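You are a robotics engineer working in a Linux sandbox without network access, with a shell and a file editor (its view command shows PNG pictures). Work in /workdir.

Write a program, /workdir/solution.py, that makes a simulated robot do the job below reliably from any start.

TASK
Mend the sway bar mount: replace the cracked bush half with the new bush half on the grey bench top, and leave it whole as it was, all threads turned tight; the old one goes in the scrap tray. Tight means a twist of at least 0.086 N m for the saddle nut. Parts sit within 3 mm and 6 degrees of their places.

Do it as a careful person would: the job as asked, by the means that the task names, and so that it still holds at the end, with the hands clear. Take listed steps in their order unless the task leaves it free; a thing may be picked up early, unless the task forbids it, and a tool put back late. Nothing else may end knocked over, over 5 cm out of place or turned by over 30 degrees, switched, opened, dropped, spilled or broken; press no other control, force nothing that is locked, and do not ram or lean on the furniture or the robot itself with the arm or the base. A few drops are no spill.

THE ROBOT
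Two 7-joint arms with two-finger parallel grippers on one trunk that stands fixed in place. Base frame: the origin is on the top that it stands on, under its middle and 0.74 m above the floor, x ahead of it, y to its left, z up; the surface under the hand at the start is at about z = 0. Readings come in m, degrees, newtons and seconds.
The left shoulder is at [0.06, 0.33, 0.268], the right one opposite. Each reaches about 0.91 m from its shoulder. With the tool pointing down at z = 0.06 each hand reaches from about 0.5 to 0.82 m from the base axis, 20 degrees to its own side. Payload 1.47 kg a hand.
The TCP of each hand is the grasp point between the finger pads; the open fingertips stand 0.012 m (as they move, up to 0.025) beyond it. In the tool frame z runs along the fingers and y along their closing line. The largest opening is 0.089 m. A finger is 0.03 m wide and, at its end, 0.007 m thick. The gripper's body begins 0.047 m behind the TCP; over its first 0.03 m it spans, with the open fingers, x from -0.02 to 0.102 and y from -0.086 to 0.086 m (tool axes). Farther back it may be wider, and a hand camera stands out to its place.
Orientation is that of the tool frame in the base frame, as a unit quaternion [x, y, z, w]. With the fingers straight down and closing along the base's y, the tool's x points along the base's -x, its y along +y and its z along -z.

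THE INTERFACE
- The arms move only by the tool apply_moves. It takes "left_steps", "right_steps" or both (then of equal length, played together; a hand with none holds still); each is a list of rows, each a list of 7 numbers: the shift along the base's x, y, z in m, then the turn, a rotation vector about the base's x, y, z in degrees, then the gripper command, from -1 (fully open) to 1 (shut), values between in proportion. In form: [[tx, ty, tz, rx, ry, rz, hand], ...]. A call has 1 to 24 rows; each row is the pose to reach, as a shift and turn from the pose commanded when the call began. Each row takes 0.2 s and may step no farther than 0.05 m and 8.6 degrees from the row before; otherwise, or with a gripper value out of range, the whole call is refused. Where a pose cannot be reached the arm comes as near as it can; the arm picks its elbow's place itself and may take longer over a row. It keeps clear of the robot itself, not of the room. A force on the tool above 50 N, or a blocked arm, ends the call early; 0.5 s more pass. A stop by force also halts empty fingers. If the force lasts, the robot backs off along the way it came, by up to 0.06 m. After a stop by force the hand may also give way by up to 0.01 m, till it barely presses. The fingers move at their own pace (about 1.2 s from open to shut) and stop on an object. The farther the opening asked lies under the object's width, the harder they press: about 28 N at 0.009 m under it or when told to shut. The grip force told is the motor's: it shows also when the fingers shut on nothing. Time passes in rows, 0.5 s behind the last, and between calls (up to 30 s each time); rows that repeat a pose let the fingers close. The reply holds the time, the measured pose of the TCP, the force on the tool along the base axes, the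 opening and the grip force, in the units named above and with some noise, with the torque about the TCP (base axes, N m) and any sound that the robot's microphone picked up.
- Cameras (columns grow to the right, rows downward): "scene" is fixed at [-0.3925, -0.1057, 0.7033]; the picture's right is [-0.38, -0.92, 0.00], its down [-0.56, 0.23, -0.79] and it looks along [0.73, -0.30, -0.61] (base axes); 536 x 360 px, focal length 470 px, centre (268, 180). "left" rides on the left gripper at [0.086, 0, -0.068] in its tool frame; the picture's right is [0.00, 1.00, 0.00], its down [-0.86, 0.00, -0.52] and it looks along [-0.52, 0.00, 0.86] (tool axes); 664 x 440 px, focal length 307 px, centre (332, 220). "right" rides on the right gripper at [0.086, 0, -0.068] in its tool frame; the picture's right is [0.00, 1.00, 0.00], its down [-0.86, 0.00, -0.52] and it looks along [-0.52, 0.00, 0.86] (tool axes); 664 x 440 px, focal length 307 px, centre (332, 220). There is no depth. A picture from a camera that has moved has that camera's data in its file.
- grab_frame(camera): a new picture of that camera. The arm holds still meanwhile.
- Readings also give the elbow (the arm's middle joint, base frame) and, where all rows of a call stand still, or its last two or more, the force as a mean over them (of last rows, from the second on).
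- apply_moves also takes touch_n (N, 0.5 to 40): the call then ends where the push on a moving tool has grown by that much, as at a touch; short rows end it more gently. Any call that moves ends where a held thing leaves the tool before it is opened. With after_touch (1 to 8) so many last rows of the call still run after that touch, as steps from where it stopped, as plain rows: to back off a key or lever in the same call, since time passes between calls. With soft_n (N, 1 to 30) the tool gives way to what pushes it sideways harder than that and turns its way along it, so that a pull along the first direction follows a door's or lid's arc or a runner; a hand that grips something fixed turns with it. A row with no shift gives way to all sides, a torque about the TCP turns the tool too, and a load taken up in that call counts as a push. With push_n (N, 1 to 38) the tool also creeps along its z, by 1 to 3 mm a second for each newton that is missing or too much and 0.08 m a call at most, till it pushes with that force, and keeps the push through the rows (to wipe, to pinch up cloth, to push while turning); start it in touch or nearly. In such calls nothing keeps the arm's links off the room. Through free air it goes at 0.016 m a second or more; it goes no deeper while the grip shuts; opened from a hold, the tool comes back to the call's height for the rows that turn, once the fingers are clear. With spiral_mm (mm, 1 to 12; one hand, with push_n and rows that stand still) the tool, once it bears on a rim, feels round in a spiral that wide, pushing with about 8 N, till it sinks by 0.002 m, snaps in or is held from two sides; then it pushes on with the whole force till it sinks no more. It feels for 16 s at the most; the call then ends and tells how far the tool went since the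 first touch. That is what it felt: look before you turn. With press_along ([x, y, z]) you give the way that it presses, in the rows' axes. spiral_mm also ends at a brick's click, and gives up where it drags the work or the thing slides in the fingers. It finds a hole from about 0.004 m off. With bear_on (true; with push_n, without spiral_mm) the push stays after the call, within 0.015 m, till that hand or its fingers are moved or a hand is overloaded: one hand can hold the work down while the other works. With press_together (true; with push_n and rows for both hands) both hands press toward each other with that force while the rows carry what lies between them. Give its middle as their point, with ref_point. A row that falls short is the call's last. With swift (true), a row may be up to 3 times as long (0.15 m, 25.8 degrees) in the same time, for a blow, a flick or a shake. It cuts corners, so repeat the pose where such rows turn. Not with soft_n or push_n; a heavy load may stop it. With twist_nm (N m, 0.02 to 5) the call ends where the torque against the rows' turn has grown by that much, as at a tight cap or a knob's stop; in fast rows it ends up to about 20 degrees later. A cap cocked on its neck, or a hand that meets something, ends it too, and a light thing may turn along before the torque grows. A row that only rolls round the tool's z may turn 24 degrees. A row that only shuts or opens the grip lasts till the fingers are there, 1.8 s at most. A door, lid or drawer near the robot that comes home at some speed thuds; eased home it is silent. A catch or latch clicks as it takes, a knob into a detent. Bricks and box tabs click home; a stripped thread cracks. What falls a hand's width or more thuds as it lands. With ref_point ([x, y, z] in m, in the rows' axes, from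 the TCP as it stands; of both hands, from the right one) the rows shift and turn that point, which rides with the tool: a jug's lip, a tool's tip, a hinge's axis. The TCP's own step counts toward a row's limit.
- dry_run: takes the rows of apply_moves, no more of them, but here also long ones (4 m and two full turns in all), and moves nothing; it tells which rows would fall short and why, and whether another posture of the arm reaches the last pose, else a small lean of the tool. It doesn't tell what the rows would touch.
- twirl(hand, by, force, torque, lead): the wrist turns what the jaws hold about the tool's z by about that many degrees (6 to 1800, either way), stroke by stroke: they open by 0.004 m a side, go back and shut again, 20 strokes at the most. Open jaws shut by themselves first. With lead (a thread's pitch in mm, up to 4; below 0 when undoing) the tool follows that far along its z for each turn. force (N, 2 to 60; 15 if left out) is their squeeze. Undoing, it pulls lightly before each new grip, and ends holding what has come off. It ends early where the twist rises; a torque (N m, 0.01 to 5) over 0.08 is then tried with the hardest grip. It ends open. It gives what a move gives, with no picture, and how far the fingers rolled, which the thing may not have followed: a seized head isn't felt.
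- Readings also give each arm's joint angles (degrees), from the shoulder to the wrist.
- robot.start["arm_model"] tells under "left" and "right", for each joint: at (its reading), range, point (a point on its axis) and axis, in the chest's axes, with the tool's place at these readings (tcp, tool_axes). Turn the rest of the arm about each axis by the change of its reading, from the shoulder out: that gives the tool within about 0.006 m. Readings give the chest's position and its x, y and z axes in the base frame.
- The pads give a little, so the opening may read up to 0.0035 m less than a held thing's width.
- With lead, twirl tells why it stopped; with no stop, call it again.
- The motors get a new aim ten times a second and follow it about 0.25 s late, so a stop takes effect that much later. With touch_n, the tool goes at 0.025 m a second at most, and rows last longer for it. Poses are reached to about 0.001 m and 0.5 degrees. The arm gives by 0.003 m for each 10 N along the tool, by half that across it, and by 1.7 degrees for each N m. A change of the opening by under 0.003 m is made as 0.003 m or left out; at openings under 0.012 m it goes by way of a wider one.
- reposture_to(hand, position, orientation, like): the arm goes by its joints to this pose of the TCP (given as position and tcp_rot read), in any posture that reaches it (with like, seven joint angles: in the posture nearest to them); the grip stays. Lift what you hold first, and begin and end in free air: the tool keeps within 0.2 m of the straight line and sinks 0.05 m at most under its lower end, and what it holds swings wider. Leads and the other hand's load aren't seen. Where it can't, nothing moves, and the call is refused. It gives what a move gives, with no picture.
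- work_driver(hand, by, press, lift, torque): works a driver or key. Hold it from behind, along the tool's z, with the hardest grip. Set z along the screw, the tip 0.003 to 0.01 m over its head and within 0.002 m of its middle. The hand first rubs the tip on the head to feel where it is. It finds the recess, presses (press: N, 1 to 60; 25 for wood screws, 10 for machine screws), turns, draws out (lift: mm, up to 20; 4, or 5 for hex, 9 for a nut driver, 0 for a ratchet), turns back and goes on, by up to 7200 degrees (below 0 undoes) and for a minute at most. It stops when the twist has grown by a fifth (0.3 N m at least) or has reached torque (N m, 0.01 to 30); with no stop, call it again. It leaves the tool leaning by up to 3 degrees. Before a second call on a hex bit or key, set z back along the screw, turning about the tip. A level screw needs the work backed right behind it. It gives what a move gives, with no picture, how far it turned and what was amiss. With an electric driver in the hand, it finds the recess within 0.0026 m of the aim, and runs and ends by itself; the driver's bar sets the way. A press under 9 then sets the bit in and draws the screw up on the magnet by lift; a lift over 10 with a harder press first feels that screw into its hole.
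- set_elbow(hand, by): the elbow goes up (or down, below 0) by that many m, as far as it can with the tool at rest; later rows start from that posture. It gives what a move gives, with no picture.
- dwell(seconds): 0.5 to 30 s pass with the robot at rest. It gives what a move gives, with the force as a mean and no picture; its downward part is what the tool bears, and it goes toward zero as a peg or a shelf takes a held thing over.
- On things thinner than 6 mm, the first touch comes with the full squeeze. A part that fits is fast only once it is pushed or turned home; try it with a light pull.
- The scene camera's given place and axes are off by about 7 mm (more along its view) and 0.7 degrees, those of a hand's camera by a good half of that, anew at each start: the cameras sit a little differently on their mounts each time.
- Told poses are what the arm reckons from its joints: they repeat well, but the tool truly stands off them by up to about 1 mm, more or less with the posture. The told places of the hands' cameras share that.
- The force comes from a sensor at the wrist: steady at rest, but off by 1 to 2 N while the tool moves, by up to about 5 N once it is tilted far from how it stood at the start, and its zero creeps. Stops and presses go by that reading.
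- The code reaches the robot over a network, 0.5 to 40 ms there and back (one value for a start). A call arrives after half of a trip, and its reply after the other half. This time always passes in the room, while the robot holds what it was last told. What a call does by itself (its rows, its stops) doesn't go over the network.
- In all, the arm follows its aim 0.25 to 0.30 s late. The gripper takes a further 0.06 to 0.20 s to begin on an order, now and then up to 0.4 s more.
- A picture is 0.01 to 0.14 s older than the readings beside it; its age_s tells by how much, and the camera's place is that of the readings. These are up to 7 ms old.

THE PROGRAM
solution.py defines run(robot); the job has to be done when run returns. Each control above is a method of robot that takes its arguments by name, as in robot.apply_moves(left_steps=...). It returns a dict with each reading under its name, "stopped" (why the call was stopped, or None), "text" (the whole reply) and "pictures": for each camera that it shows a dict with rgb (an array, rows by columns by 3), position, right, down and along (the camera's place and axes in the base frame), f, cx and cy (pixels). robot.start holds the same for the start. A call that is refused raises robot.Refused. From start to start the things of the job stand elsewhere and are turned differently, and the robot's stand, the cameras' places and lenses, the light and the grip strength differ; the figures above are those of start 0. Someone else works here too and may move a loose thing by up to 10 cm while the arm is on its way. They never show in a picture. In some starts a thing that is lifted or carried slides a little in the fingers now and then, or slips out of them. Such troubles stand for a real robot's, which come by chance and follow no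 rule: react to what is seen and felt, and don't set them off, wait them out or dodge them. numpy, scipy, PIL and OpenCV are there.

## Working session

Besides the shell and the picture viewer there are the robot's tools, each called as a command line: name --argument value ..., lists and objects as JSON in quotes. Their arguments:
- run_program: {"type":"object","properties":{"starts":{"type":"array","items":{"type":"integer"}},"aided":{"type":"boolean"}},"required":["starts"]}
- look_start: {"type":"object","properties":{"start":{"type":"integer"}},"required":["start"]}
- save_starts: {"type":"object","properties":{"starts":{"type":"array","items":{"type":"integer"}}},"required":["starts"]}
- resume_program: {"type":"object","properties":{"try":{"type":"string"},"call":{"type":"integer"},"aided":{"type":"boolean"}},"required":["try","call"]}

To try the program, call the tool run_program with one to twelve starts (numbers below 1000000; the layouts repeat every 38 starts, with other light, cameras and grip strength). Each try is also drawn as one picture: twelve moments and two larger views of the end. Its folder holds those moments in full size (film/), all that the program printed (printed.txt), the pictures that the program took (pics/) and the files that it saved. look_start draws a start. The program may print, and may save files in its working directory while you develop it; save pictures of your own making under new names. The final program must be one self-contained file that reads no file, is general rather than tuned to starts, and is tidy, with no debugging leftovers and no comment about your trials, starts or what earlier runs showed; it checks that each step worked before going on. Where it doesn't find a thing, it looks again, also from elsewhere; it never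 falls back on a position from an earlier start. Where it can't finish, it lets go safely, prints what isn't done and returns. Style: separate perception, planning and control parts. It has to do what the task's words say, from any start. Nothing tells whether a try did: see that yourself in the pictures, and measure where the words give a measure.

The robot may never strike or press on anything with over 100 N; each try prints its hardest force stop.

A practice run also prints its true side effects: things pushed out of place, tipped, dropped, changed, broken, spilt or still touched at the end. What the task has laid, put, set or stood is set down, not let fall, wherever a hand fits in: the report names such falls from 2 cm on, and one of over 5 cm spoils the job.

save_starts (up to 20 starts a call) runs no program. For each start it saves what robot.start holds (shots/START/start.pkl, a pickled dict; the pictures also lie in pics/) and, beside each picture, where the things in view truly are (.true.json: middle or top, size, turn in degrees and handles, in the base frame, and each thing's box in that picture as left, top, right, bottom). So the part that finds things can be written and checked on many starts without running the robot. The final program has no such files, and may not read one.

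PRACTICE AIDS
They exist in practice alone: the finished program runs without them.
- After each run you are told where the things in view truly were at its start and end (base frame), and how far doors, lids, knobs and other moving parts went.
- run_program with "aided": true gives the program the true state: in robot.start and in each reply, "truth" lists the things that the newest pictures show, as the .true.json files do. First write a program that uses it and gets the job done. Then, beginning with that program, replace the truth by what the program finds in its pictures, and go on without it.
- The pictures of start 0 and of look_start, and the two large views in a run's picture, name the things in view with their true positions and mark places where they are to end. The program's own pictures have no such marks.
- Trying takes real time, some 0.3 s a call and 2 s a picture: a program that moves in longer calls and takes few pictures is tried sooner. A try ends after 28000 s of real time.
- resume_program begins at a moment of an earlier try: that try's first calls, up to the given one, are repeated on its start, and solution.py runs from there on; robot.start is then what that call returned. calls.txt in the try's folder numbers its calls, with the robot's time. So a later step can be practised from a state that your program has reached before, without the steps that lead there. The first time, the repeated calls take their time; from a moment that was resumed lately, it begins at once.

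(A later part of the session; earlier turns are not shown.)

```bash
cd /workdir && cat src/d_vision.py src/e_fit.py
```

```text
# ---------------------------------------------------------------------------- perception: pictures

BINS = 8


def unit(vectors):
    return vectors / (np.linalg.norm(vectors, axis=-1, keepdims=True) + 1e-12)


def ramp(values, low, high):
    return np.clip((values - low) / (high - low), 0, 1)


def colour_maps(rgb):
    """How much each pixel looks like each of COLOURS, with the bench taken as grey."""
    logs = np.log(cv2.GaussianBlur(rgb.astype(np.float32), (0, 0), 1.0) + 6)
    light = logs.mean(2)
    warm, yellow = logs[..., 0] - logs[..., 1], logs[..., 1] - logs[..., 2]
    plain = (light > np.percentile(light, 40)) & (np.abs(warm) < 0.35) & (np.abs(yellow) < 0.35)
    if plain.any():
        warm, yellow = warm - np.median(warm[plain]), yellow - np.median(yellow[plain])
        light = light - np.median(light[plain])
    golden = ramp(yellow, 0.2, 0.4) * ramp(yellow - warm, 0.0, 0.15)
    red = ramp(warm, 0.33, 0.5) * ramp(warm - yellow, 0.05, 0.25)
    maps = {None: 0 * light, 'red': red, 'brass': golden, 'yellow': golden * ramp(yellow, 0.5, 0.8),
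            'brown': ramp(warm, 0.04, 0.12) * (1 - red) * (1 - golden),
            'dark': ramp(-light, 0.3, 0.6) * (1 - red) * (1 - golden)}
    return np.stack([maps[colour] for colour in COLOURS]).astype(np.float32)


class Picture:
    """A picture with its camera's place, its edges and its colours."""

    def __init__(self, shot, camera_error=None, blockers=()):
        self.rgb = np.ascontiguousarray(shot['rgb'], np.uint8)
        axes = np.column_stack([shot['right'], shot['down'], shot['along']])
        self.told = pose_of(shot['position'], Rot.from_matrix(axes).as_matrix())
        self.pose = self.told if camera_error is None else self.told @ camera_error
        self.focal = float(shot['f'])
        self.centre = np.array([shot['cx'], shot['cy']]) - 0.5
        self.size = np.array(self.rgb.shape[1::-1])
        self.blockers = list(blockers)
        self.colours = colour_maps(self.rgb)
        shade = cv2.GaussianBlur(np.sqrt(self.rgb.astype(np.float32) + 8), (0, 0), 0.8)
        self.slopes = [cv2.Sobel(shade, cv2.CV_32F, *way, scale=0.125) for way in ((1, 0), (0, 1))]
        self.grain = max(0.02, float(np.median(np.hypot(*self.slopes).mean(2))))
        self.gaps = self.edge_distances()

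    @property
    def eye(self):
        return self.pose[:3, 3]

    def edge_distances(self):
        """For each direction of an edge, how far each pixel is from such an edge."""
        sx, sy = self.slopes
        xx, xy, yy = (sx * sx).mean(2), (sx * sy).mean(2), (sy * sy).mean(2)
        angle = 0.5 * np.arctan2(2 * xy, xx - yy)
        strength = 1000 * np.sqrt(xx + yy)
        low = 1000 * max(0.06, 2.2 * self.grain)
        self.edges = cv2.Canny((strength * np.cos(angle)).astype(np.int16),
                               (strength * np.sin(angle)).astype(np.int16), low, 2 * low, L2gradient=True) > 0
        way = angle / np.pi * BINS
        return np.stack([cv2.distanceTransform((~self.edges | (np.abs(wrap(way - k, BINS)) > 1.1)).astype(np.uint8),
                                               cv2.DIST_L2, 3) for k in range(BINS)])

    def project(self, points):
        local = (points - self.eye) @ self.pose[:3, :3]
        return self.centre + self.focal * local[..., :2] / np.maximum(local[..., 2:], 1e-3)

    def on_level(self, pixels, z):
        """Where the rays through these pixels meet a level plane."""
        flat = (np.asarray(pixels) - self.centre) / self.focal
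        rays = np.concatenate([flat, np.ones_like(flat[..., :1])], -1) @ self.pose[:3, :3].T
        return self.eye + rays * (z - self.eye[2]) / np.minimum(rays[..., 2:], -1e-3)

    def read(self, layers, layer, pixels):
        column, row = np.moveaxis(np.clip(pixels + 0.5, 0, self.size - 1).astype(int), -1, 0)
        return layers[layer, row, column]

    def shows(self, points, bodies=()):
        """Which points are in the picture and behind none of these (shape, pose) pairs or the fingers."""
        pixels = self.project(points)
        seen = ((pixels > 2) & (pixels < self.size - 3)).all(1)
        for shape, pose in list(bodies) + self.blockers:
            back = np.linalg.inv(pose)
            starts, eye = placed(back, points[seen]), placed(back, self.eye)
            share = np.clip((starts * (starts - eye)).sum(1) / ((starts - eye) ** 2).sum(1), 0, 1)
            near = np.linalg.norm(starts + share[:, None] * (eye - starts), axis=1) < shape.radius
            if near.any():
                seen[np.flatnonzero(seen)[near]] = ~shape.meets(starts[near], eye)
        return seen

    def outline(self, shape, pose, others=()):
        """The points of a shape's edges that should show, and the edges' directions."""
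        points = placed(pose, shape.edges[:, 0])
        way, first, second = np.moveaxis(shape.edges[:, 1:] @ pose[:3, :3].T, 1, 0)
        sight = unit(self.eye - points)
        fronts = ((first * sight).sum(1) > 0).astype(int) + ((second * sight).sum(1) > 0)
        keep = ((fronts == 1) | (fronts == 2) & shape.sharp) & (np.abs((way * sight).sum(1)) < 0.95)
        lifted = points + 8e-4 * sight + 1.5e-4 * (first + second)
        keep[keep] = self.shows(lifted[keep], [(shape, pose), *others])
        return points[keep], way[keep]

    def surface(self, shape, pose, others=()):
        """The points of a shape's coloured faces that should show, and their colours."""
        points, normals = placed(pose, shape.faces[:, 0]), shape.faces[:, 1] @ pose[:3, :3].T
        keep = ((normals * unit(self.eye - points)).sum(1) > 0.25) & (shape.colours > 0)
        keep[keep] = self.shows((points + 4e-4 * normals)[keep], [(shape, pose), *others])
        return points[keep], shape.colours[keep]

    def across(self, points, ways):
        """The pixels of edge points and the picture's directions across those edges."""
        pixels = self.project(points)
        return pixels, unit(self.project(points + 1e-4 * ways) - pixels)[..., ::-1] * [1, -1]

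    def edge_gaps(self, pixels, normals):
        bins = np.round(np.arctan2(normals[..., 1], normals[..., 0]) / np.pi * BINS).astype(int) % BINS
        return self.read(self.gaps, bins, pixels)

    def match(self, points, ways, reach):
        """Looks across each edge point for the picture's edge, up to reach pixels away.

        Gives how far off it is, how that changes with the point's place, and how sure it is.
        """
        pixels, normals = self.across(points, ways)
        steps = np.arange(-math.ceil(reach) - 1, math.ceil(reach) + 1.1, 0.5)
        track = (pixels[:, None] + steps[:, None] * normals[:, None]).astype(np.float32)
        slope = 0
        for aside in (-1, 0, 1):
            line = track + (aside * normals[:, None, ::-1] * [1, -1]).astype(np.float32)
            for k in (0, 1):
                taken = cv2.remap(self.slopes[k], line, None, cv2.INTER_CUBIC, borderMode=cv2.BORDER_REPLICATE)
                slope = slope + taken * normals[:, k, None, None] / 3
        strength = np.sqrt((slope ** 2).mean(2))
        before, here, after = strength[:, :-2], strength[:, 1:-1], strength[:, 2:]
        sure = (here >= before) * (here > after) * ramp(here, 1.5 * self.grain, 0.2 + 2 * self.grain)
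        best = np.arange(len(points)), (sure * (1 + 0.3 * here) * np.exp(-(steps[1:-1] / reach) ** 2)).argmax(1)
        bend = np.minimum(before[best] - 2 * here[best] + after[best], -1e-6)
        offsets = steps[1:-1][best[1]] + np.clip(0.25 * (before[best] - after[best]) / bend, -0.25, 0.25)
        depths = (points - self.eye) @ self.pose[:3, 2]
        inward = -(normals * (pixels - self.centre)).sum(1) / self.focal
        pulls = np.column_stack([normals, inward]) @ self.pose[:3, :3].T * (self.focal / depths)[:, None]
        return offsets, pulls, sure[best] / (1 + (2.5 * offsets / reach) ** 2) ** 2
# ---------------------------------------------------------------------------- perception: poses

SURE = 0.55  # the least score of a true sighting
CLEAR = 0.7  # the share of a thing's edges that show when there is no doubt about its pose
LYING = np.array([0.01, 0.01, 2e-4, 0.002, 0.002, 0.2])  # how far a pose may shift and turn in a fit
ROLLING = np.array([0.01, 0.01, 2e-4, 0.002, 0.1, 0.2])
LOOSE = np.array([0.01, 0.01, 0.01, 0.2, 0.2, 0.2])


class Sighting(NamedTuple):
    pose: np.ndarray
    edges: float           # the share of its edges that show where they should
    colour: float          # the share of its faces that have their colour
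    count: int             # how many edge points were in view
    firmness: np.ndarray   # how well shifts and turns are fixed: the inverse of their covariance

    @property
    def score(self):
        return (self.edges + 0.5 * self.colour) / 1.5 * min(1.0, self.count / 60)


NOTHING = Sighting(np.eye(4), 0.0, 0.0, 0, np.zeros((6, 6)))


def best_of(sightings):
    return max(sightings, key=lambda sighting: sighting.score, default=NOTHING)


def best_possible(shape, sightings, others):
    """The best of the sightings that put the thing neither inside another nor in the bench."""
    def is_possible(seen):
        points = placed(seen.pose, shape.faces[:, 0] - 0.002 * shape.faces[:, 1])
        inside = [other.holds(placed(np.linalg.inv(pose), points)) for other, pose in others]
        return np.any(inside + [points[:, 2] < -0.001], axis=0).mean() < 0.04
    return best_of(filter(is_possible, sightings))


def difference(first, second):
    """The shift and turn (radians) from one pose to another, as nudged takes them."""
    return np.concatenate([second[:3, 3] - first[:3, 3], np.radians(turn_between(first, second))])


def agreement(shape, pose, pictures, others, shifts, tolerance, most=200):
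    """For each shift of the pose: how well edges and colours agree, and how many edge points show."""
    edges, colours = [], []
    for picture in pictures:
        points, ways = picture.outline(shape, pose, others)
        if len(points) < 5:
            continue
        skip = 1 + len(points) // most
        pixels = max(1.3, tolerance * picture.focal / np.linalg.norm(points.mean(0) - picture.eye))
        normals = picture.across(points[::skip], ways[::skip])[1]
        gaps = picture.edge_gaps(picture.project(points[::skip] + shifts[:, None]), normals)
        edges.append((np.exp(-0.5 * (gaps / pixels) ** 2).sum(1) * skip, gaps.shape[1] * skip))
        points, layers = picture.surface(shape, pose, others)
        skip = 1 + len(points) // most
        hits = picture.read(picture.colours, layers[::skip], picture.project(points[::skip] + shifts[:, None]))
        colours.append((hits.sum(1) * skip, hits.shape[1] * skip))
    count, coloured = (sum(n for _, n in pairs) for pairs in (edges, colours))
    edge = sum((hit for hit, _ in edges), np.zeros(len(shifts))) / max(count, 1)
    return edge, sum(hit for hit, _ in colours) / coloured if coloured else edge, count


def refine(shape, pose, pictures, others, slack, axes=UPRIGHT, reach=6.0):
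    """Draws a pose onto the pictures' edges. Slack is how far it may shift and turn along the given axes."""
    both = np.kron(np.eye(2), axes)
    first, prior = pose, both @ np.diag(slack ** -2.0) @ both.T
    for pixels in np.geomspace(reach, 2.0, 4):
        outlines = [(picture, *picture.outline(shape, pose, others)) for picture in pictures]
        start = pose
        for _ in range(5):
            firmness, drive = np.zeros((6, 6)), -prior @ difference(first, pose)
            since = pose @ np.linalg.inv(start)
            for picture, points, ways in outlines:
                if len(points):
                    points = placed(since, points)
                    offsets, pulls, weights = picture.match(points, ways @ since[:3, :3].T, pixels)
                    rows = np.hstack([pulls, np.cross(points - pose[:3, 3], pulls)])
                    firmness += rows.T @ (rows * weights[:, None]) * 0.5
                    drive += rows.T @ (weights * offsets) * 0.5
            step = np.linalg.solve(firmness + prior, drive)
            pose = nudged(pose, step)
            if np.linalg.norm(step[:3]) + shape.radius * np.linalg.norm(step[3:]) < 1e-4:
                break
    edges, colour, count = agreement(shape, pose, pictures, others, np.zeros((1, 3)), 0.0, 1000)
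    return Sighting(pose, edges[0], colour[0], count, firmness)


def lattice(extents, step, axes=UPRIGHT):
    """Shifts along the axes, up to these extents either way."""
    runs = [np.arange(-round(extent / step), round(extent / step) + 1) * step for extent in extents]
    return np.stack(np.meshgrid(*runs), -1).reshape(-1, 3) @ axes.T


def rank(shape, guesses, pictures, others, shifts, step):
    """The guessed poses, each moved by its best shift, the best first."""
    ranked = []
    for guess in guesses:
        edges, colour, count = agreement(shape, guess, pictures, others, shifts, 0.7 * step)
        scores = (edges + 0.5 * colour) * min(1.0, count / 60)
        ranked.append((scores.max(), pose_of(guess[:3, 3] + shifts[scores.argmax()], guess[:3, :3])))
    return [pose for _, pose in sorted(ranked, key=lambda entry: -entry[0])]


def search(shape, guesses, pictures, others, shifts, step, slack, axes=UPRIGHT, tries=4):
    """The best sighting near any of the guessed poses."""
    ranked = rank(shape, guesses, pictures, others, shifts, step)
    scale = max(picture.focal / np.linalg.norm(ranked[0][:3, 3] - picture.eye) for picture in pictures)
    reach = float(np.clip(1.2 * step * scale, 3.0, 10.0))
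    return best_of(refine(shape, pose, pictures, others, slack, axes, reach) for pose in ranked[:tries])


def swung(shape, pose, axis, angles):
    """The pose turned about the thing's middle by each of these angles."""
    middle = placed(pose, shape.middle)
    turns = [Rot.from_rotvec(np.radians(angle) * axis).as_matrix() for angle in angles]
    return [pose_of(middle + turn @ (pose[:3, 3] - middle), turn @ pose[:3, :3]) for turn in turns]


def search_step(shape):
    return float(np.clip(shape.radius / 14, 0.0012, 0.006))


def find_near(kind, guess, pictures, others, slack=LYING, extent=0.006):
    """The thing where it is expected, give or take a little."""
    step = search_step(kind.shape)
    angles = range(-30, 30, 10) if kind is NUT else (0, -5, 5)
    guesses = swung(kind.shape, guess, UP, angles)
    axes = turned('z', bearing(guess[:, 0]))
    return search(kind.shape, guesses, pictures, others, lattice((extent, extent, 0), step), step, slack, axes, 2)


def find_in_space(shape, guess, pictures, others):
    """The thing about where it is expected, with its height and lean, from views of two sides."""
    step = search_step(shape)
    return search(shape, [guess], pictures, others, lattice([2.5 * step] * 3, step), step, LOOSE)


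def find_askew(shape, guesses, pictures, others):
    """The thing near one of these poses, however it leans there, from views of two sides."""
    for angle, spacing, count in ((30, 3.0, 4), (15, 2.0, 2), (7, 1.0, 2)):
        step = spacing * search_step(shape)
        turns = lattice([angle] * 3, angle)
        guesses = [swung(shape, guess, unit(turn), [np.linalg.norm(turn)])[0] for guess in guesses for turn in turns]
        guesses = rank(shape, guesses, pictures, others, lattice([count * step] * 3, step), step)[:4]
    return search(shape, guesses, pictures, others, np.zeros((1, 3)), step, LOOSE)


def find_on_stud(seat, pictures, others):
    """A nut at any height on its stud."""
    guesses = swung(NUT.shape, seat, UP, range(-30, 30, 10))
    shifts = lattice((0.001, 0.001, 0.005), 0.001) + 0.004 * UP
    slack = np.array([6e-4, 6e-4, 0.004, 0.002, 0.002, 0.2])
    rough = search(NUT.shape, guesses, pictures, others, shifts, 0.001, slack, tries=2).pose
    centred = pose_of(at_height(seat[:3, 3], rough[2, 3]), rough[:3, :3])
    return refine(NUT.shape, centred, pictures, others, slack, reach=4.0)


def find_held(shape, guess, picture, others):
    """The thing between the fingers, where it may have slid and swivelled.

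    One picture does not tell a small thing's depth and tilt, so those are left as they are thought to be.
    """
    axes, step = picture.tool[:3, :3], search_step(shape)
    firm = search(shape, [guess], [picture], others, lattice((0.003, 0, 0), step, axes), step,
                  np.array([0.002, 5e-4, 2e-4, 0.01, 0.01, 0.02]), axes)
    if shape.radius < 0.02:
        angles, extents, slack = (0, -15, 15, -30, 30), (0.012, 0, 0), [0.003, 5e-4, 2e-4, 0.01, 0.01, 0.02]
    else:
        angles, extents, slack = range(-35, 36, 5), (0.012, 0, 0.012), [0.006, 5e-4, 0.004, 0.02, 0.2, 0.02]
    slid = search(shape, swung(shape, guess, axes[:, 1], angles), [picture], others, lattice(extents, step, axes),
                  step, np.array(slack), axes, 3)
    return slid if slid.score > firm.score + (0.12 if shape.radius < 0.02 else 0.06) else firm


def covered(picture, bodies):
    """The pixels that these bodies or the fingers may fill."""
    mask = np.zeros(picture.rgb.shape[:2], np.uint8)
    outlines = [(shape.corners, pose) for shape, pose in bodies]
    outlines += [(prism.corners(), pose) for shape, pose in picture.blockers for prism in shape.prisms]
    for corners, pose in outlines:
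        points = placed(pose, corners)
        ahead = (points - picture.eye) @ picture.pose[:3, 2] > 0.01
        if ahead.sum() > 2:
            cv2.fillConvexPoly(mask, cv2.convexHull(picture.project(points[ahead]).astype(np.int32)), 1)
    return cv2.dilate(mask, np.ones((5, 5), np.uint8)) > 0


def likely_places(kind, pictures, masks, centre, extent, count):
    """Places on the bench where the thing's colour, or for a grey thing edges, gather."""
    cell = 0.003
    grid = lattice((extent, extent, 0), cell) + at_height(centre, np.ptp(kind.shape.corners[:, 2]) * 0.6)
    side = round(math.sqrt(len(grid)))
    total, views = np.zeros(len(grid)), np.zeros(len(grid))
    for picture in pictures:
        if kind.colour:
            evidence = picture.colours[COLOURS.index(kind.colour)]
        else:
            plain = cv2.dilate(picture.colours[1:5].max(0), np.ones((5, 5), np.uint8)) < 0.7
            evidence = cv2.dilate(picture.edges.astype(np.float32), np.ones((3, 3), np.uint8)) * plain
        pixels = picture.project(grid)
        seen = ((pixels > 0) & (pixels < picture.size - 1)).all(1)
        seen &= ~picture.read(covered(picture, masks)[None], 0, pixels)
        total += seen * picture.read(evidence[None], 0, pixels)
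        views += seen
    density = (total / np.maximum(views, 1)).reshape(side, side)
    width = min(kind.shape.radius, 0.06) / cell
    density = ndimage.gaussian_filter(density, 0.4 * width) - ndimage.gaussian_filter(density, 1.2 * width)
    peaks = np.flatnonzero((density == ndimage.maximum_filter(density, 5)) & (density > 0.03))
    return [at_height(grid[k], 0) for k in peaks[np.argsort(-density.flat[peaks])][:count]]


def find_lying(kind, pictures, others, places):
    """Sightings of the thing, turned any way, near each of these places on a level surface."""
    shape, step = kind.shape, 1.3 * search_step(kind.shape)
    shifts = lattice((0.4 * shape.radius + 0.004, 0.4 * shape.radius + 0.004, 0), step)
    sightings = []
    for place in places:
        near = [picture for picture in pictures if picture.shows(place[None] + 0.02 * UP)[0]]
        guesses = []
        for rest in kind.rests:
            period = 360 // sum(abs((rest @ twin @ rest.T)[2, 2] - 1) < 1e-3 for twin in kind.twins)
            guesses += [shape.resting(place, turned('z', yaw) @ rest) for yaw in range(0, period, 12)]
        if near:
            sightings.append(search(shape, guesses, near, others, shifts, step, LYING))
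    return sightings


def find_leaflet(pictures, mount, others):
    """The leaflet stands beyond the mount and faces it, roughly."""
    shape = KINDS['leaflet'].shape
    guesses = [mount @ pose_of((x, y, 0), turned('z', yaw))
               for x in (-0.24, -0.08, 0.08, 0.24) for y in (0.22, 0.38) for yaw in range(-32, 33, 4)]
    shifts = lattice((0.084, 0.084, 0), 0.012, mount[:3, :3])
    return search(shape, guesses, pictures, others, shifts, 0.012, LYING * [3, 3, 10, 3, 3, 1], tries=6)


def find_fingers(picture):
    """The open fingers, which tell how the camera sits on the hand. Gives the picture as it was used, too."""
    picture = copy.copy(picture)
    picture.blockers = []
    shifts = lattice((0.016, 0.016, 0.024), 0.002, picture.pose[:3, :3])
    rough = rank(FINGER_ENDS, [picture.tool], [picture], [], shifts, 0.002)[0]
    return picture, refine(FINGER_ENDS, rough, [picture], [], np.repeat([0.01, 0.015], 3))


def calibrate(finger_views, mount_views, mount, camera_error):
    """The mount's pose and the hand camera's error that best explain (picture, sighting) pairs."""
    spreads = np.array([0.02, 0.02, 1e-4, 0.005, 0.005, 0.2] + [0.005] * 3 + [0.008] * 3)
    wobble = np.diag(np.array([3e-4] * 3 + [0.002] * 3) ** 2)
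    views = finger_views + mount_views
    roots = [np.linalg.cholesky(np.linalg.inv(np.linalg.inv(seen.firmness + np.eye(6)) + wobble)).T
             for _, seen in views]
    level = levelled(mount)

    def unpack(values):
        return nudged(level, values[:6] * spreads[:6]), nudged(np.eye(4), values[6:] * spreads[6:])

    def errors(values):
        pose, error = unpack(values)
        truths = [picture.tool for picture, _ in finger_views] + [pose] * len(mount_views)
        return np.concatenate([values] + [
            root @ difference(seen.pose, picture.pose @ np.linalg.inv(picture.told @ error) @ truth)
            for (picture, seen), root, truth in zip(views, roots, truths)])

    first = np.concatenate([np.zeros(6), difference(np.eye(4), camera_error)]) / spreads
    return unpack(least_squares(errors, first, loss='soft_l1', f_scale=3.0).x)
```

```bash
cd /workdir && cat src/ee_scene.py src/f_plan.py
```

```text
# ---------------------------------------------------------------------------- perception: the scene

class Scene:
    """Where the things are, as last seen or put."""

    def __init__(self, posts):
        self.posts = posts
        self.poses = {}
        self.camera_error = np.eye(4)
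        self.finger_views = []

    def bodies(self, *but):
        return [(KINDS[name].shape, pose) for name, pose in self.poses.items() if name not in but]

    def clutter(self, *but):
        return self.bodies(*but) + [(POST, pose_of(post)) for post in self.posts]

    def seat(self, name):
        return self.poses['stand'] @ SEATS[name]

    def middle(self, name):
        return placed(self.poses[name], KINDS[name].shape.middle)

    def is_over_tray(self, point):
        offset = placed(np.linalg.inv(self.poses['tray']), point)
        return abs(offset[0]) < 0.065 and abs(offset[1]) < 0.05

    def lies_in_tray(self, name):
        """Whether a thing lies on the tray's floor, with no part of it over the rim."""
        corners = placed(np.linalg.inv(self.poses['tray']) @ self.poses[name], KINDS[name].shape.corners)
        return bool((np.abs(corners[:, :2]) < (0.073, 0.058)).all() and corners[:, 2].min() < TRAY_FLOOR + 0.003)

    def off_seat(self, name):
        """The shift (m) and turn (degrees) of a part from its seat, in the mount's axes."""
        kind, seat, axes = KINDS[name], self.seat(name), self.poses['stand'][:3, :3]
        pose = nearest_twin(kind, self.poses[name], seat)
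        return (placed(pose, kind.shape.middle) - placed(seat, kind.shape.middle)) @ axes, turn_between(seat, pose) @ axes

    def is_seated(self, name):
        """A part may lie a little low, since the new half gives under the bar's weight. A nut's height is hard to see."""
        shift, turn = self.off_seat(name)
        lean, highest = np.linalg.norm(turn * (1 - np.array(KINDS[name].spin))), 0.003 if name in NUTS else 0.002
        return bool(np.linalg.norm(shift[:2]) < 0.0018 and -0.0036 < shift[2] < highest and lean < 4)

    def is_wedged(self, name):
        """Whether it is the new half, down in its seat but with a flange between the seat's walls."""
        shift, turn = self.off_seat(name)
        is_down = self.is_in_mount(name) and shift[2] < 0.004 and np.linalg.norm(turn) < 15
        return bool(name == 'new half' and is_down and abs(shift[1]) > 0.0025)

    def is_in_mount(self, name):
        """Whether a part is at its place in the mount, however it is turned."""
        return name in SEATS and bool(np.linalg.norm(self.off_seat(name)[0]) < 0.012)

    def is_on_stud(self, name):
        return name in NUTS and bool(np.linalg.norm((self.poses[name] - self.seat(name))[:2, 3]) < 0.003)

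    def set_mount(self, pose):
        self.poses.update({name: pose @ SEATS[name] for name in FITTED})

    def see_fingers(self, pictures):
        """Sets the camera's error, roughly, from the pictures that show the open fingers best."""
        views = sorted(map(find_fingers, pictures), key=lambda view: -view[1].score)
        self.finger_views = [view for view in views[:2] if view[1].score > SURE]
        self.camera_error = calibrate(self.finger_views, [], np.eye(4), np.eye(4))[1]
        note('fingers', *[seen for _, seen in views], 1000 * difference(np.eye(4), self.camera_error))
        for picture in pictures:
            picture.pose = picture.told @ self.camera_error

    def survey(self, pictures, centre, extent):
        """Looks for the mount and the things around it. Gives the names of those not found."""
        self.poses = {}
        self.see_fingers(pictures)
        places = likely_places(WHOLE_MOUNT, pictures, [], centre, extent, 5)
        mount = best_of(find_lying(WHOLE_MOUNT, pictures, [], places))
        note('mount', mount)
        if mount.score < SURE - 0.05:
            return ['mount']
        self.set_mount(nearest_twin(WHOLE_MOUNT, mount.pose, pose_of((0, 0, 0), turned('z', -90))))
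        self.calibrate(pictures)
        others = ['leaflet', 'tray', 'new half']
        for name in others:
            if name == 'leaflet':
                seen = find_leaflet(pictures, self.poses['stand'], self.bodies())
            else:
                places = likely_places(KINDS[name], pictures, self.clutter(), centre, extent, 4)
                seen = best_of(find_lying(KINDS[name], pictures, self.bodies(), places))
            note(name, seen)
            if seen.score > SURE:
                self.poses[name] = seen.pose
        return [name for name in others if name not in self.poses]

    def calibrate(self, pictures):
        """Sets the mount's pose and the camera's error from close views of the whole mount."""
        others = self.bodies(*FITTED)
        mount, views = self.poses['stand'], []
        for index in 2 * list(range(len(pictures))):
            picture = pictures[index]
            picture.pose = picture.told @ self.camera_error
            seen = find_near(WHOLE_MOUNT, mount, [picture], others, LOOSE, 0.012)
            note('view', seen)
            views = [view for view in views if view[0] is not picture] + [(picture, seen)] * bool(seen.score > SURE)
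            if views:
                mount, self.camera_error = calibrate(self.finger_views, views, mount, self.camera_error)
        self.set_mount(levelled(mount))
        return len(views) >= 3

    def accept(self, name, seen, edges=0.58):
        """Takes a sighting for true if enough of its edges show. The tray is told by its colour."""
        good = bool(seen.score > SURE - 0.07 if name == 'tray' else seen.score > SURE and seen.edges > edges)
        if good:
            self.poses[name] = nearest_twin(KINDS[name], seen.pose, self.poses[name])
        return good

    def check(self, name, pictures):
        """Fits a thing where it is thought to be. Tells whether it is there."""
        if self.is_in_mount(name):
            self.realign(pictures, name)
        others = self.bodies(name)
        if self.is_on_stud(name):
            seen = find_on_stud(self.seat(name), pictures, others)
        else:
            seen = find_near(KINDS[name], self.poses[name], pictures, others, ROLLING if name == 'bar' else LYING)
        note(name, seen)
        return self.accept(name, seen)

    def measure(self, name, pictures):
        """Fits a thing at its seat without taking its height and lean for granted. Tells whether it is there."""
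        self.realign(pictures, name)
        shape, others = KINDS[name].shape, self.bodies(name)
        seen = find_in_space(shape, self.poses[name], pictures, others)
        if seen.edges < CLEAR:
            seen = best_of([seen, find_askew(shape, [self.poses[name]], pictures, others)])
        found = self.accept(name, seen)
        note('measured', name, seen, 1000 * self.off_seat(name)[0], self.off_seat(name)[1])
        return found

    def search(self, name, pictures, extent):
        """Looks for a thing that is not where it was thought to be. Tells whether it is found."""
        kind, others, last = KINDS[name], self.bodies(name), self.poses[name]
        masks = self.clutter(name) if name == 'clamp' else self.clutter(name, 'tray')
        places = likely_places(kind, pictures, masks, self.middle(name), extent, 6)
        if name != 'tray':
            places = [place + TRAY_FLOOR * UP * self.is_over_tray(place) for place in places]
        found = find_lying(kind, pictures, others, places)
        if name in NUTS:
            found.append(find_on_stud(self.seat(name), pictures, others))
        elif name in SEATS:
            found.append(find_near(kind, self.seat(name), pictures, others, ROLLING))
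        best = best_possible(kind.shape, found, others)
        if best.edges < CLEAR and name != 'tray' and len(pictures) > 2:
            guesses = [seen.pose for seen in sorted(found, key=lambda seen: -seen.score)[:3]] + [self.seat(name), last]
            found += [find_askew(kind.shape, [guess], pictures, others) for guess in guesses]
            best = best_possible(kind.shape, found, others)
        note('found ' + name, best)
        return self.accept(name, best, 0.58 if len(pictures) > 2 else CLEAR)

    def realign(self, pictures, but):
        """Moves the mount, as it is known, to where these pictures show it: the arm's error is not alike everywhere."""
        stand, slack = self.poses['stand'], np.array([0.002, 0.002, 3e-4, 0.003, 0.003, 0.005])
        back = np.linalg.inv(stand)
        names = [name for name in LANDMARKS if name != but and self.is_seated(name)]
        whole = Assembly([(KINDS[name].shape, back @ self.poses[name]) for name in names])
        seen = search(whole, [levelled(stand)], pictures, self.bodies(*names), lattice((0.004, 0.004, 0), 0.001), 0.001, slack)
        note('stand', seen, 1000 * difference(stand, seen.pose))
        if seen.score > SURE - 0.1:
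            self.poses.update({name: seen.pose @ back @ self.poses[name] for name in SEATS if self.is_in_mount(name)})
# ---------------------------------------------------------------------------- planning: paths

def tool_yaw(pose):
    """The yaw of a tool that points more or less down, taken from its closing line."""
    return bearing(pose[:3, 1]) + 90


def raised(pose, by):
    return pose_of(pose[:3, 3] + by * UP, pose[:3, :3])


def spun(pose, pivot, angle):
    """A pose turned about the plumb line through a point."""
    return pose_of(pivot, turned('z', angle)) @ pose_of(-pivot) @ pose


def sweep(pose, pivot, angle, step=24.0, rise=0.0):
    """The poses after this one on a screw about the plumb line through a point."""
    shares = np.linspace(0, 1, 1 + math.ceil(abs(angle) / step))[1:]
    return [raised(spun(pose, pivot, share * angle), share * rise) for share in shares]


def rolled(tool, angle):
    """A tool pose turned about the tool's own axis, anticlockwise as seen from above."""
    return tool @ pose_of((0, 0, 0), turned('z', -angle))


def rolling(tool, angle, step=24.0):
    return [rolled(tool, part) for part in np.linspace(0, angle, 1 + math.ceil(abs(angle) / step - 1e-6))[1:]]


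def between(first, second, share):
    return nudged(first, share * difference(first, second))


def filled(poses, step, angle):
    """The poses after the first, with as many in between as keep the steps this small."""
    rows = []
    for first, second in zip(poses, poses[1:]):
        change = difference(first, second)
        count = max(1, math.ceil(max(np.linalg.norm(change[:3]) / step, math.degrees(np.linalg.norm(change[3:])) / angle)))
        rows += [between(first, second, (k + 1) / count) for k in range(count)]
    return rows


def thinned(poses, most=24):
    """The few poses after the first that trace the same path."""
    poses = list(poses)
    while len(poses) > 2:
        points = np.array([pose[:3, 3] for pose in poses])
        frames = Rot.from_matrix(np.array([pose[:3, :3] for pose in poses]))
        chords = points[2:] - points[:-2]
        shares = ((points[1:-1] - points[:-2]) * chords).sum(1) / ((chords ** 2).sum(1) + 1e-12)
        bends = np.linalg.norm(points[:-2] + np.clip(shares, 0, 1)[:, None] * chords - points[1:-1], axis=1)
        turns = (frames[2:] * frames[:-2].inv()).magnitude()
        losses = bends + 0.002 * turns + (turns > 1.6)
        if len(poses) <= most + 1 and losses.min() > 0.002:
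            break
        del poses[1 + losses.argmin()]
    return poses[1:]


def hand_balls(opening):
    """Balls (x, y, z, radius) in the tool's frame that hold the fingers, the gripper, its camera and the wrist."""
    tip, side = tip_reach(opening) - 0.004, opening / 2 + 0.0055
    balls = [(x, way * side, tip, 0.005) for x in (-0.012, 0, 0.012) for way in (-1, 1)]
    balls += [(0, way * (side + 0.0095), tip - 0.03, 0.016) for way in (-1, 1)]
    balls += [(0, y, -0.066, 0.024) for y in (-0.064, -0.03, 0, 0.03, 0.064)]
    balls += [(0.085, y, z, 0.024) for y in (-0.025, 0.025) for z in (-0.068, -0.1)]
    balls += [(x, y, -0.26, 0.065) for x, y in circle(0.1, count=8)]
    return np.array(balls + [(0, 0, -0.12, 0.055), (0, 0, -0.19, 0.06)])


def shape_balls(shape, pose):
    points = placed(pose, np.vstack([shape.corners, shape.faces[::5, 0]]))
    return np.column_stack([points, np.zeros(len(points))])


def lifts_needed(poses, balls, bodies, margin):
    """How far each pose has to be raised for its balls to pass over the bench and the bodies' hulls by a margin."""
    points = np.array([placed(pose, balls[:, :3]) for pose in poses])
    lifts = (balls[:, 3] + margin - points[..., 2]).max(1)
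    for shape, pose in bodies:
        near = np.linalg.norm((points - pose[:3, 3])[..., :2], axis=2) < shape.radius + balls[:, 3] + 2 * margin
        normals = shape.planes[:, :3] @ pose[:3, :3].T
        room = (np.broadcast_to(balls[:, 3], near.shape)[near] + margin)[:, None] - shape.planes[:, 3] \
            - (points[near] - pose[:3, 3]) @ normals.T
        slopes = np.where(np.abs(normals[:, 2]) < 1e-4, 1e-4, normals[:, 2])
        top = np.where(slopes > 0, room / slopes, np.inf).min(1)
        bottom = np.where(slopes < 0, room / slopes, -np.inf).max(1)
        needs = np.full(near.shape, -np.inf)
        needs[near] = np.where(top > bottom, top, -np.inf)
        lifts = np.maximum(lifts, needs.max(1))
    return lifts


def ground_tracks(column, start, goal):
    """Ways over the bench from one point to another that keep off the arm's own column."""
    (near, first), (far, last) = [(np.linalg.norm((p - column)[:2]), bearing(p - column)) for p in (start, goal)]
    last = first + wrap(last - first)
    corners = [[]]
    if abs(last - first) > 10:
        corners += [[(radius, first), (radius, last)] for radius in (min(near, far), max(near, far), 0.19, 0.3)]
    for via in corners:
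        stops = np.array([(near, first), *via, (far, last)])
        track = [stops[0]]
        for a, b in zip(stops, stops[1:]):
            length = math.hypot(b[0] - a[0], math.radians(b[1] - a[1]) * max(a[0], b[0]))
            track += list(np.linspace(a, b, 1 + math.ceil(length / 0.012))[1:])
        yield np.array(track)


def level_route(arm, start, wound, goal, track):
    """Poses along a track that roll the hand the way that unwinds it."""
    roll = arm.mirror * (arm.strain(goal) - wound)
    count = max(len(track), 2 + int(abs(roll) / 8))
    shares = np.linspace(0, 1, count)
    radii, bearings = (np.interp(shares, np.linspace(0, 1, len(track)), track[:, k]) for k in (0, 1))
    leans = [pose_of((0, 0, pose[2, 3]), pointing_down(tool_yaw(pose)).T @ pose[:3, :3]) for pose in (start, goal)]
    route = []
    for share, radius, azimuth in zip(shares, radii, bearings):
        lean = between(*leans, share)
        yaw = tool_yaw(start) + azimuth - bearings[0] + share * roll
        route.append(pose_of(arm.column + radius * heading(azimuth) + lean[:3, 3], pointing_down(yaw) @ lean[:3, :3]))
    return route


def routes(arm, start, wound, goal, needs, posts=(), berth=0.0):
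    """Paths from one tool pose to above another, the best first.

    Needs tells how far poses have to be raised. The paths keep a berth from the posts, or what their ends have.
    """
    found = []
    for track in ground_tracks(arm.column, start[:3, 3], goal[:3, 3]):
        route = level_route(arm, start, wound, goal, track)
        gaps = [np.linalg.norm([pose[:2, 3] - post[:2] for pose in route], axis=1) for post in posts]
        if all(gap.min() > min(berth, gap[0], gap[-1]) - 0.003 for gap in gaps):
            lifts = ndimage.maximum_filter1d(np.maximum(needs(route), 0), 3)
            found.append((lifts.max() + 0.002 * len(track), [raised(pose, lift) for pose, lift in zip(route, lifts)]))
    return [route for _, route in sorted(found, key=lambda entry: entry[0])]
```

```bash
cd /workdir && cat src/ff_moves.py src/g_arm.py
```

```text
# ---------------------------------------------------------------------------- planning: moves

LONG_STROKE, SHORT_STROKE = 120, 60  # degrees that a nut is turned in one grip
GRASP_LEANS = (0, -30, 30, 50)  # degrees about the closing line, above zero as the camera rises
LAYING_LEANS = (-30, 55)
WRIST = (0, 0, -0.2)  # in the tool's frame
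TOPPLE = 22  # degrees through which a part is sure to fall the rest of the way


class Hold(NamedTuple):
    name: str
    grip: Grip
    pose: np.ndarray  # the part's pose in the tool's frame
    squash: float = 1.0  # the share of its width that is left
    doubt: float = 0.0   # how far the part may be from that pose

    @property
    def gape(self):
        """The opening that frees the part."""
        return min(FULL_OPENING, self.grip.width + 0.015)

    def tool_for(self, pose):
        return pose @ np.linalg.inv(self.pose)


class Planner:
    """Chooses grips, places and paths that are clear of the scene and that the arm can follow."""

    def __init__(self, arm, scene):
        self.arm, self.scene = arm, scene
        self.stroke = LONG_STROKE

    def effort(self, tool):
        wrist = placed(tool, WRIST) - self.arm.column
        closeness = max(0.155 - np.linalg.norm(wrist[:2]), 0)
        strains = self.arm.strain(tool) / 90, self.arm.overturn(bearing(wrist)) / 10
        return np.hypot(*strains) ** 2 + (180 - tilt_of(tool)) / 45 + 100 * closeness

    def crowding(self, tool, hold, play=0.0, bare=False):
        """How far the hand would have to be raised there, give or take some play, to be clear of all but its part."""
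        pieces = [] if bare else [(piece, pose) for shape, pose in self.scene.bodies(hold.name) for piece in shape.pieces]
        balls = np.vstack([hand_balls(width) for width in (hold.gape, hold.grip.width, hold.grip.width * hold.squash)])
        tools = [pose_of(play * heading(yaw)) @ tool for yaw in range(0, 360, 90 if play else 360)]
        return lifts_needed(tools, balls, pieces, 0.0005).max()

    def grasps(self, name):
        """The clear ways to grip a part where it is, as (cost, tool pose, hold)."""
        kind, pose, found = KINDS[name], self.scene.poses[name], []
        seated = self.scene.is_in_mount(name)
        squash = 1.0 if seated else kind.squash
        for rank, grip in enumerate(kind.grips):
            closing, centre = pose[:3, :3] @ grip.axis, placed(pose, kind.shape.middle + grip.rise * Z)
            if abs(closing[2]) > (0.25 if grip.rise else 0.72) or not grip.tilts[0] <= tilt_of(pose) <= grip.tilts[1]:
                continue
            down = unit(closing * closing[2] - UP)
            for side, lean in itertools.product((closing, -closing), (0,) if grip is BY_THE_RIMS else GRASP_LEANS):
                frame = np.column_stack([np.cross(side, down), side, down]) @ turned('y', lean)
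                for aside in (0,) if grip is BY_THE_RIMS or self.scene.is_on_stud(name) else (0, -0.004, 0.004, -0.009, 0.009):
                    tool = pose_of(centre + frame @ (aside, 0, grip.depth - tip_reach(grip.width)), frame)
                    lift = max(0, self.crowding(tool, Hold(name, grip, None, squash)))
                    if lift < max(0.001, 0.7 * grip.depth):
                        tool = raised(tool, lift)
                        cost = self.effort(tool) + 100 * (lift + abs(aside)) + rank * (kind is not NUT)
                        cost += bool(seated or grip.lean) * abs(abs(lean) - grip.lean) / 6
                        found.append((cost, tool, Hold(name, grip, np.linalg.inv(tool) @ pose, squash)))
                        break
        return sorted(found, key=lambda entry: entry[0])

    def on_seat(self, hold):
        """The tool poses that seat a held part, as (cost, pose). An old part goes back as it was."""
        kind, found = KINDS[hold.name], []
        if hold.squash < 1 and (hold.grip is ALONG_BORE or abs(hold.pose[:3, 3] @ hold.pose[:3, 1]) > 0.004):
            return []  # a squeezed half goes in only if it is held between its flanges
        for rank, twin in enumerate(kind.twins):
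            tool = hold.tool_for(self.scene.seat(hold.name) @ pose_of((0, 0, 0), twin))
            upright = tool[2, 2] < -math.cos(math.radians(12 if kind is NUT else 35))
            if upright and self.crowding(tool, hold) < (0.016 if hold.grip is BY_THE_RIMS else 0.002):
                if kind is NUT:
                    found.append((self.effort(tool) + self.effort(spun(tool, tool[:3, 3], -self.stroke)), tool))
                else:
                    found.append((self.effort(tool) + 2 * (rank > 0 and hold.name in FITTED), tool))
        return sorted(found, key=lambda entry: entry[0])

    def lying_frames(self, hold):
        """Tool frames in which a held part is let go on a level surface, as (cost, frame).

        An upset part is turned toward its right side as far as the hand can lean.
        """
        kind, options = KINDS[hold.name], []
        for rest, twin in itertools.product(kind.rests, kind.twins):
            frame = rest @ twin @ hold.pose[:3, :3].T
            lean = math.degrees(math.atan2(frame[2, 0], -frame[2, 2]))
            short = np.clip(lean, *LAYING_LEANS) - lean
            if abs(frame[2, 1]) < 0.35 and abs(short) < TOPPLE:
                upright = (rest @ twin)[2] @ SEATS[hold.name][2, :3]
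                upset = 1 - (abs(upright) if hold.name == 'cracked half' else upright)
                cost = 6 * upset + 2 * (1 + frame[2, 2]) + abs(frame[2, 1]) + abs(short) / 20
                options.append((cost, frame @ turned('y', short)))
        if not options:
            return []
        cost, frame = min(options, key=lambda entry: entry[0])
        return [(cost, turned('z', yaw) @ frame) for yaw in range(0, 360, 20)]

    def in_tray(self, hold):
        floor = self.scene.poses['tray'][:3, 3] + TRAY_FLOOR * UP
        tools = [hold.tool_for(KINDS[hold.name].shape.resting(floor, frame @ hold.pose[:3, :3]))
                 for _, frame in self.lying_frames(hold)]
        return sorted([(self.effort(tool), tool) for tool in tools], key=lambda entry: entry[0])[:8:2]

    def awkwardness(self, spots):
        """The cost of bench spots that are near a post or the leaflet, or at the end of the arm's range."""
        offsets = spots - self.arm.column
        radii, azimuths = np.linalg.norm(offsets, axis=1), np.degrees(np.arctan2(offsets[:, 1], offsets[:, 0]))
        shortfalls = [0.23 - radii, radii - 0.44, 0.22 - np.linalg.norm(spots[:, None] - self.scene.posts, axis=2).min(1)]
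        if 'leaflet' in self.scene.poses:
            local = placed(np.linalg.inv(self.scene.poses['leaflet']), spots)[:, :2]
            shortfalls.append(0.12 - np.linalg.norm(np.maximum(np.abs(local) - (0.21, 0.07), 0), axis=1))
        return 25 * np.maximum(shortfalls, 0).sum(0) + (self.arm.overturn(azimuths) / 10) ** 2

    def next_grasp(self, name, pose):
        """Roughly the hand's pose for the next grip of a lying part, and the turn after which that is as good again.

        A part on its side has to be taken from where its top points to, or it cannot be set upright.
        """
        kind = KINDS[name]
        top, middle = pose[:3, :3] @ SEATS[name][2, :3], placed(pose, kind.shape.middle)
        if abs(top[2]) < 0.7:
            frame = pointing_down(bearing(-top)) @ turned('y', max(GRASP_LEANS))
            return pose_of(middle - 0.018 * frame[:, 2], frame), 360
        return pose_of(middle + 0.04 * UP, pointing_down(bearing(pose[:3, :3] @ kind.grips[0].axis) + 90)), 180

    def on_bench(self, hold):
        """Tool poses that lay a held part on a free spot, where its next grip is easy, as (cost, pose)."""
        kind, room = KINDS[hold.name], BenchRoom(self.scene, hold.name)
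        origin = at_height(self.scene.middle(hold.name), 0)
        spots = origin + lattice((0.42, 0.42, 0), 0.015)
        spots = spots[(room.at(spots) > 0.027) & (self.awkwardness(spots) < 10)]
        ways, azimuths = np.linalg.norm(spots - origin, axis=1), np.array([bearing(spot - self.arm.column) for spot in spots])
        options = []
        for cost, frame in self.lying_frames(hold):
            pose = kind.shape.resting(np.zeros(3), frame @ hold.pose[:3, :3])
            free = room.at(spots[:, None] + shape_balls(kind.shape, pose)[:, :3]).min(1)
            upset = pose[2, :3] @ SEATS[hold.name][2, :3] < 0.7
            grasp, period = self.next_grasp(hold.name, pose)
            tools = [hold.tool_for(pose)] + [grasp] * bool(upset)
            tools = [raised(tool, max(self.crowding(tool, hold, bare=True) - 0.0005, 0)) for tool in tools]
            wrists = [spots + at_height(placed(tool, WRIST), 0) for tool in tools]
            strains = self.arm.strain_of(tool_yaw(frame), azimuths), wrap(self.arm.strain_of(tool_yaw(grasp), azimuths), period)
            costs = cost + 8 * ways + np.max([self.awkwardness(points) for points in [spots] + wrists], 0)
            costs += (np.hypot(*strains) / 75) ** 2 + 30 * np.maximum((0.1 if upset else 0.04) - free, 0)
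            options += [(costs[k], spots[k], tools) for k in np.flatnonzero(free > 0.027)]
        return self.spread_out(sorted(options, key=lambda entry: entry[0]), hold)

    def spread_out(self, options, hold):
        """The first few (cost, spot, tool poses) that lie apart and leave the hand room, as (cost, pose)."""
        found, spots = [], np.array([spot for _, spot, _ in options])
        is_open = np.ones(len(options), bool)
        for _ in range(800):
            if len(found) == 8 or not is_open.any():
                break
            index = is_open.argmax()
            cost, spot, tools = options[index]
            is_open[index] = False
            if all(self.crowding(pose_of(spot) @ tool, hold, 0.006) < 0.001 for tool in tools):
                found.append((cost, pose_of(spot) @ tools[0]))
                is_open &= np.linalg.norm(spots - spot, axis=1) > 0.05
        return found

    def free_routes(self, goal):
        """Paths of the empty hand to above a pose."""
        balls, bodies = hand_balls(self.arm.asked), self.scene.bodies()

        def needs(poses):
            return np.maximum(lifts_needed(poses, balls, bodies, 0.022), lifts_needed(poses, balls, [], 0.06))
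        return routes(self.arm, self.arm.aim, self.arm.wound, goal, needs)

    def laden_routes(self, start, wound, goal, hold):
        """Paths to above a pose on which a held part just clears what it passes."""
        shape, bodies = KINDS[hold.name].shape, self.scene.bodies(hold.name)
        load, hand = shape_balls(shape, hold.pose), hand_balls(hold.grip.width)

        def needs(poses):
            return np.maximum(lifts_needed(poses, load, bodies, 0.01 + hold.doubt), lifts_needed(poses, hand, bodies, 0.01))
        return routes(self.arm, start, wound, goal, needs, self.scene.posts, POST_RADIUS + shape.radius + 0.01)

    def route_to(self, goal, beyond=()):
        """A path of the empty hand to above a pose, from which it can go on through further poses."""
        return next((route for route in self.free_routes(goal) if self.arm.can_follow(route + list(beyond))), None)

    def delivery(self, hold, places, start, wound, before=()):
        """The first of the places that a held part can be brought to, and the path to above it."""
        for _, place in places[:8]:
            beyond = [place] + sweep(place, place[:3, 3], -self.stroke) * self.is_on_stud(hold, place)
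            for route in self.laden_routes(start, wound, place, hold)[:2]:
                if self.arm.can_follow(list(before) + route + beyond):
                    return place, route
        return None

    def is_on_stud(self, hold, tool):
        return hold.name in NUTS and bool((tool @ hold.pose)[2, 3] > 0.04)

    def transfer(self, name, places_for):
        """A grasp from which a part can be brought to one of its places: the tool pose, the hold and the path there."""
        options = []
        for cost, tool, hold in self.grasps(name):
            places = places_for(hold)
            if places:
                options.append((cost + places[0][0], tool, hold, places))
        for _, tool, hold, places in sorted(options, key=lambda entry: entry[0])[:14]:
            route = self.route_to(tool, [tool])
            if route and self.delivery(hold, places, tool, self.arm.strain(tool), route + [tool]):
                return tool, hold, route
        return None

    def wrenching(self, name, turn):
        """An upright grasp of a part in the mount from which it can be turned so far."""
        options = [(self.effort(tool) + self.effort(spun(tool, tool[:3, 3], turn)), tool, hold)
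                   for _, tool, hold in self.grasps(name) if tool[2, 2] < -0.99]
        for _, tool, hold in sorted(options, key=lambda entry: entry[0]):
            route = self.route_to(tool, [tool] + sweep(tool, tool[:3, 3], turn))
            if route:
                return tool, hold, route
        return None


class BenchRoom:
    """How far points of the bench are from the things on it and from the rim of where it is known to be."""
    CELL = 0.004

    def __init__(self, scene, but):
        self.back = np.linalg.inv(scene.poses['stand'])
        prints = [placed(self.back @ pose, shape.corners)[:, :2] for shape, pose in scene.clutter(but)]
        known = np.vstack(prints + [[(-0.54, 0), (0.54, 0)]])
        self.low = known.min(0) + 0.04
        size = (known.max(0) - 0.02 - self.low) / self.CELL
        free = np.zeros(size[::-1].astype(int), np.uint8)
        free[1:-1, 1:-1] = 1
        for corners in prints:
            cv2.fillConvexPoly(free, cv2.convexHull(np.round((corners - self.low) / self.CELL).astype(np.int32)), 0)
        self.gaps = cv2.distanceTransform(free, cv2.DIST_L2, 5) * self.CELL

    def at(self, points):
        cells = np.round((placed(self.back, points)[..., :2] - self.low) / self.CELL).astype(int)
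        cells = np.clip(cells, 0, np.array(self.gaps.shape[::-1]) - 1)
        return self.gaps[cells[..., 1], cells[..., 0]]
# ---------------------------------------------------------------------------- control: one arm

class Posture(NamedTuple):
    joints: list  # the joints' angles for a hand straight ahead
    yaw: float    # the hand's easiest yaw off its bearing
    roll: float   # the last joint's angle at that yaw


POSTURES = {
    'plain': Posture([0, -25, 0, 100, 0, 80, 0], 0, 0),
    'elbow right': Posture([93, -35, -68, 128, 145, -71, -116], -60, -70),
    'elbow left': Posture([-93, -35, 68, 128, -145, -71, 116], 60, 70),
}


class Arm:
    """Moves one arm through tool poses and keeps its readings."""

    def __init__(self, robot, side):
        self.robot, self.side = robot, side
        self.mirror = 1 if side == 'right' else -1
        self.reply = robot.start
        shoulder = np.add(robot.start['arm_model'][side]['point'][0], robot.start['chest position'])
        self.column = at_height(shoulder, 0)
        self.posture = 'plain'
        self.aim = self.pose
        self.asked = FULL_OPENING
        self.camera_mounts = []
        self.snags = []  # poses at which the hand came no farther

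    def reading(self, name):
        return self.reply[f'{self.side}_{name}']

    @property
    def pose(self):
        return pose_of(self.reading('position'), Rot.from_quat(self.reading('tcp_rot')).as_matrix())

    @property
    def force(self):
        return np.array(self.reply.get(f'{self.side}_mean force', self.reading('force')))

    @property
    def twist(self):
        return self.reading('wrist_torque')[2]

    @property
    def opening(self):
        return self.reading('opening')

    @property
    def is_cramped(self):
        """Whether a rolling joint is at its end."""
        return bool(np.abs(self.reading('joint angles')[::2]).max() > 170)

    @property
    def wound(self):
        """How far the hand is rolled from its easiest yaw, unwrapped by the last joint."""
        guess = POSTURES[self.posture].roll - self.reading('joint angles')[6]
        return guess + wrap(self.strain(self.aim) - guess)

    def strain_of(self, yaw, azimuth):
        """How far a yaw of the hand is from the easiest one at an azimuth, counted as for the right arm."""
        return wrap(self.mirror * (yaw - azimuth) - POSTURES[self.posture].yaw)

    def strain(self, pose):
        return self.strain_of(tool_yaw(pose), bearing(pose[:3, 3] - self.column))

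    def overturn(self, azimuth):
        """How far the shoulder has to turn beyond its easy range for a wrist at this azimuth."""
        return np.maximum(np.abs(POSTURES[self.posture].joints[0] + self.mirror * azimuth) - 140, 0)

    def postures_for(self, points):
        """The postures, the likeliest first, for work at these points. Close in, the elbow has to be aside."""
        offset = min((at_height(point - self.column, 0) for point in points), key=np.linalg.norm)
        aside = ['elbow right', 'elbow left'][::-1 if self.mirror * bearing(offset) > 65 else 1]
        return [aside[0], 'plain', aside[1]] if np.linalg.norm(offset) < 0.3 else ['plain'] + aside

    def rows(self, poses, openings=None):
        rows, last = [], np.zeros(3)
        for pose, opening in zip(poses, openings or [self.asked] * len(poses)):
            turn = turn_between(self.aim, pose)
            last = min(turn, turn - 360 * unit(turn), key=lambda way: np.linalg.norm(way - last))
            grip = np.clip(1 - 2 * opening / FULL_OPENING, -1, 1)
            rows.append([float(value) for value in (*(pose[:3, 3] - self.aim[:3, 3]), *last, grip)])
        return rows

    def can_follow(self, poses):
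        if any(np.linalg.norm(difference(snag, poses[-1]) / np.repeat([0.05, 0.35], 3)) < 1 for snag in self.snags):
            return False
        try:
            reply = self.robot.dry_run(**{f'{self.side}_steps': self.rows(thinned([self.aim] + poses))})
        except self.robot.Refused:
            return False
        return 'fall short' not in reply['text']

    def play(self, poses, openings=None, **options):
        """One call, one row for each pose. Tells how it ended."""
        self.reply = self.robot.apply_moves(**{f'{self.side}_steps': self.rows(poses, openings)}, **options)
        self.asked = openings[-1] if openings else self.asked
        stopped = self.reply['stopped']
        if stopped:
            signs = {'left the tool': 'lost', 'as much as was asked': 'touch', 'torque grew': 'twist'}
            outcome = next((word for sign, word in signs.items() if sign in stopped), 'blocked')
        else:
            outcome = 'short' if any('out of reach' in key for key in self.reply) else 'done'
        self.aim = poses[-1] if outcome == 'done' and 'push_n' not in options else self.pose
        if outcome == 'short' or any(part in (stopped or '') for part in ("robot's body", 'other arm')):
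            self.snags.append(self.aim)
        return outcome

    def follow(self, poses, step=0.03, **options):
        """Goes through these poses in rows of this length at most."""
        rows = filled([self.aim] + list(poses), step, 8.0)
        for first in range(0, len(rows), 20):
            outcome = self.play(rows[first:first + 20], **options)
            if outcome != 'done':
                return outcome
        return 'done'

    def open_to(self, opening):
        return self.play([self.aim], [opening])

    def change_posture(self, posture, point):
        """Goes to a point in a posture, with the hand at its easiest yaw, if there is a way."""
        azimuth = bearing(point - self.column)
        like = np.add(POSTURES[posture].joints, [self.mirror * azimuth, 0, 0, 0, 0, 0, 0])
        frame = Rot.from_matrix(pointing_down(azimuth + self.mirror * POSTURES[posture].yaw))
        with suppress(self.robot.Refused):
            self.reply = self.robot.reposture_to(hand=self.side, position=point.tolist(),
                                                 orientation=frame.as_quat().tolist(), like=like.tolist())
            self.aim = self.pose
            joints = self.reading('joint angles')
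            self.posture = 'plain' if joints[5] > 0 else 'elbow right' if joints[1] * joints[2] > 0 else 'elbow left'

    def picture(self, camera_error=None, shot=None):
        """A picture of the hand's camera, with the tool's pose at that moment."""
        shot = shot or self.robot.grab_frame(camera=self.side)['pictures'][self.side]
        picture = Picture(shot, camera_error)
        self.camera_mounts.append(np.linalg.inv(picture.told) @ self.pose)
        first = self.camera_mounts[0]
        picture.tool = picture.told @ nudged(first, np.mean([difference(first, m) for m in self.camera_mounts], 0))
        picture.blockers = [(finger_shape(self.opening), picture.tool)]
        return picture
```

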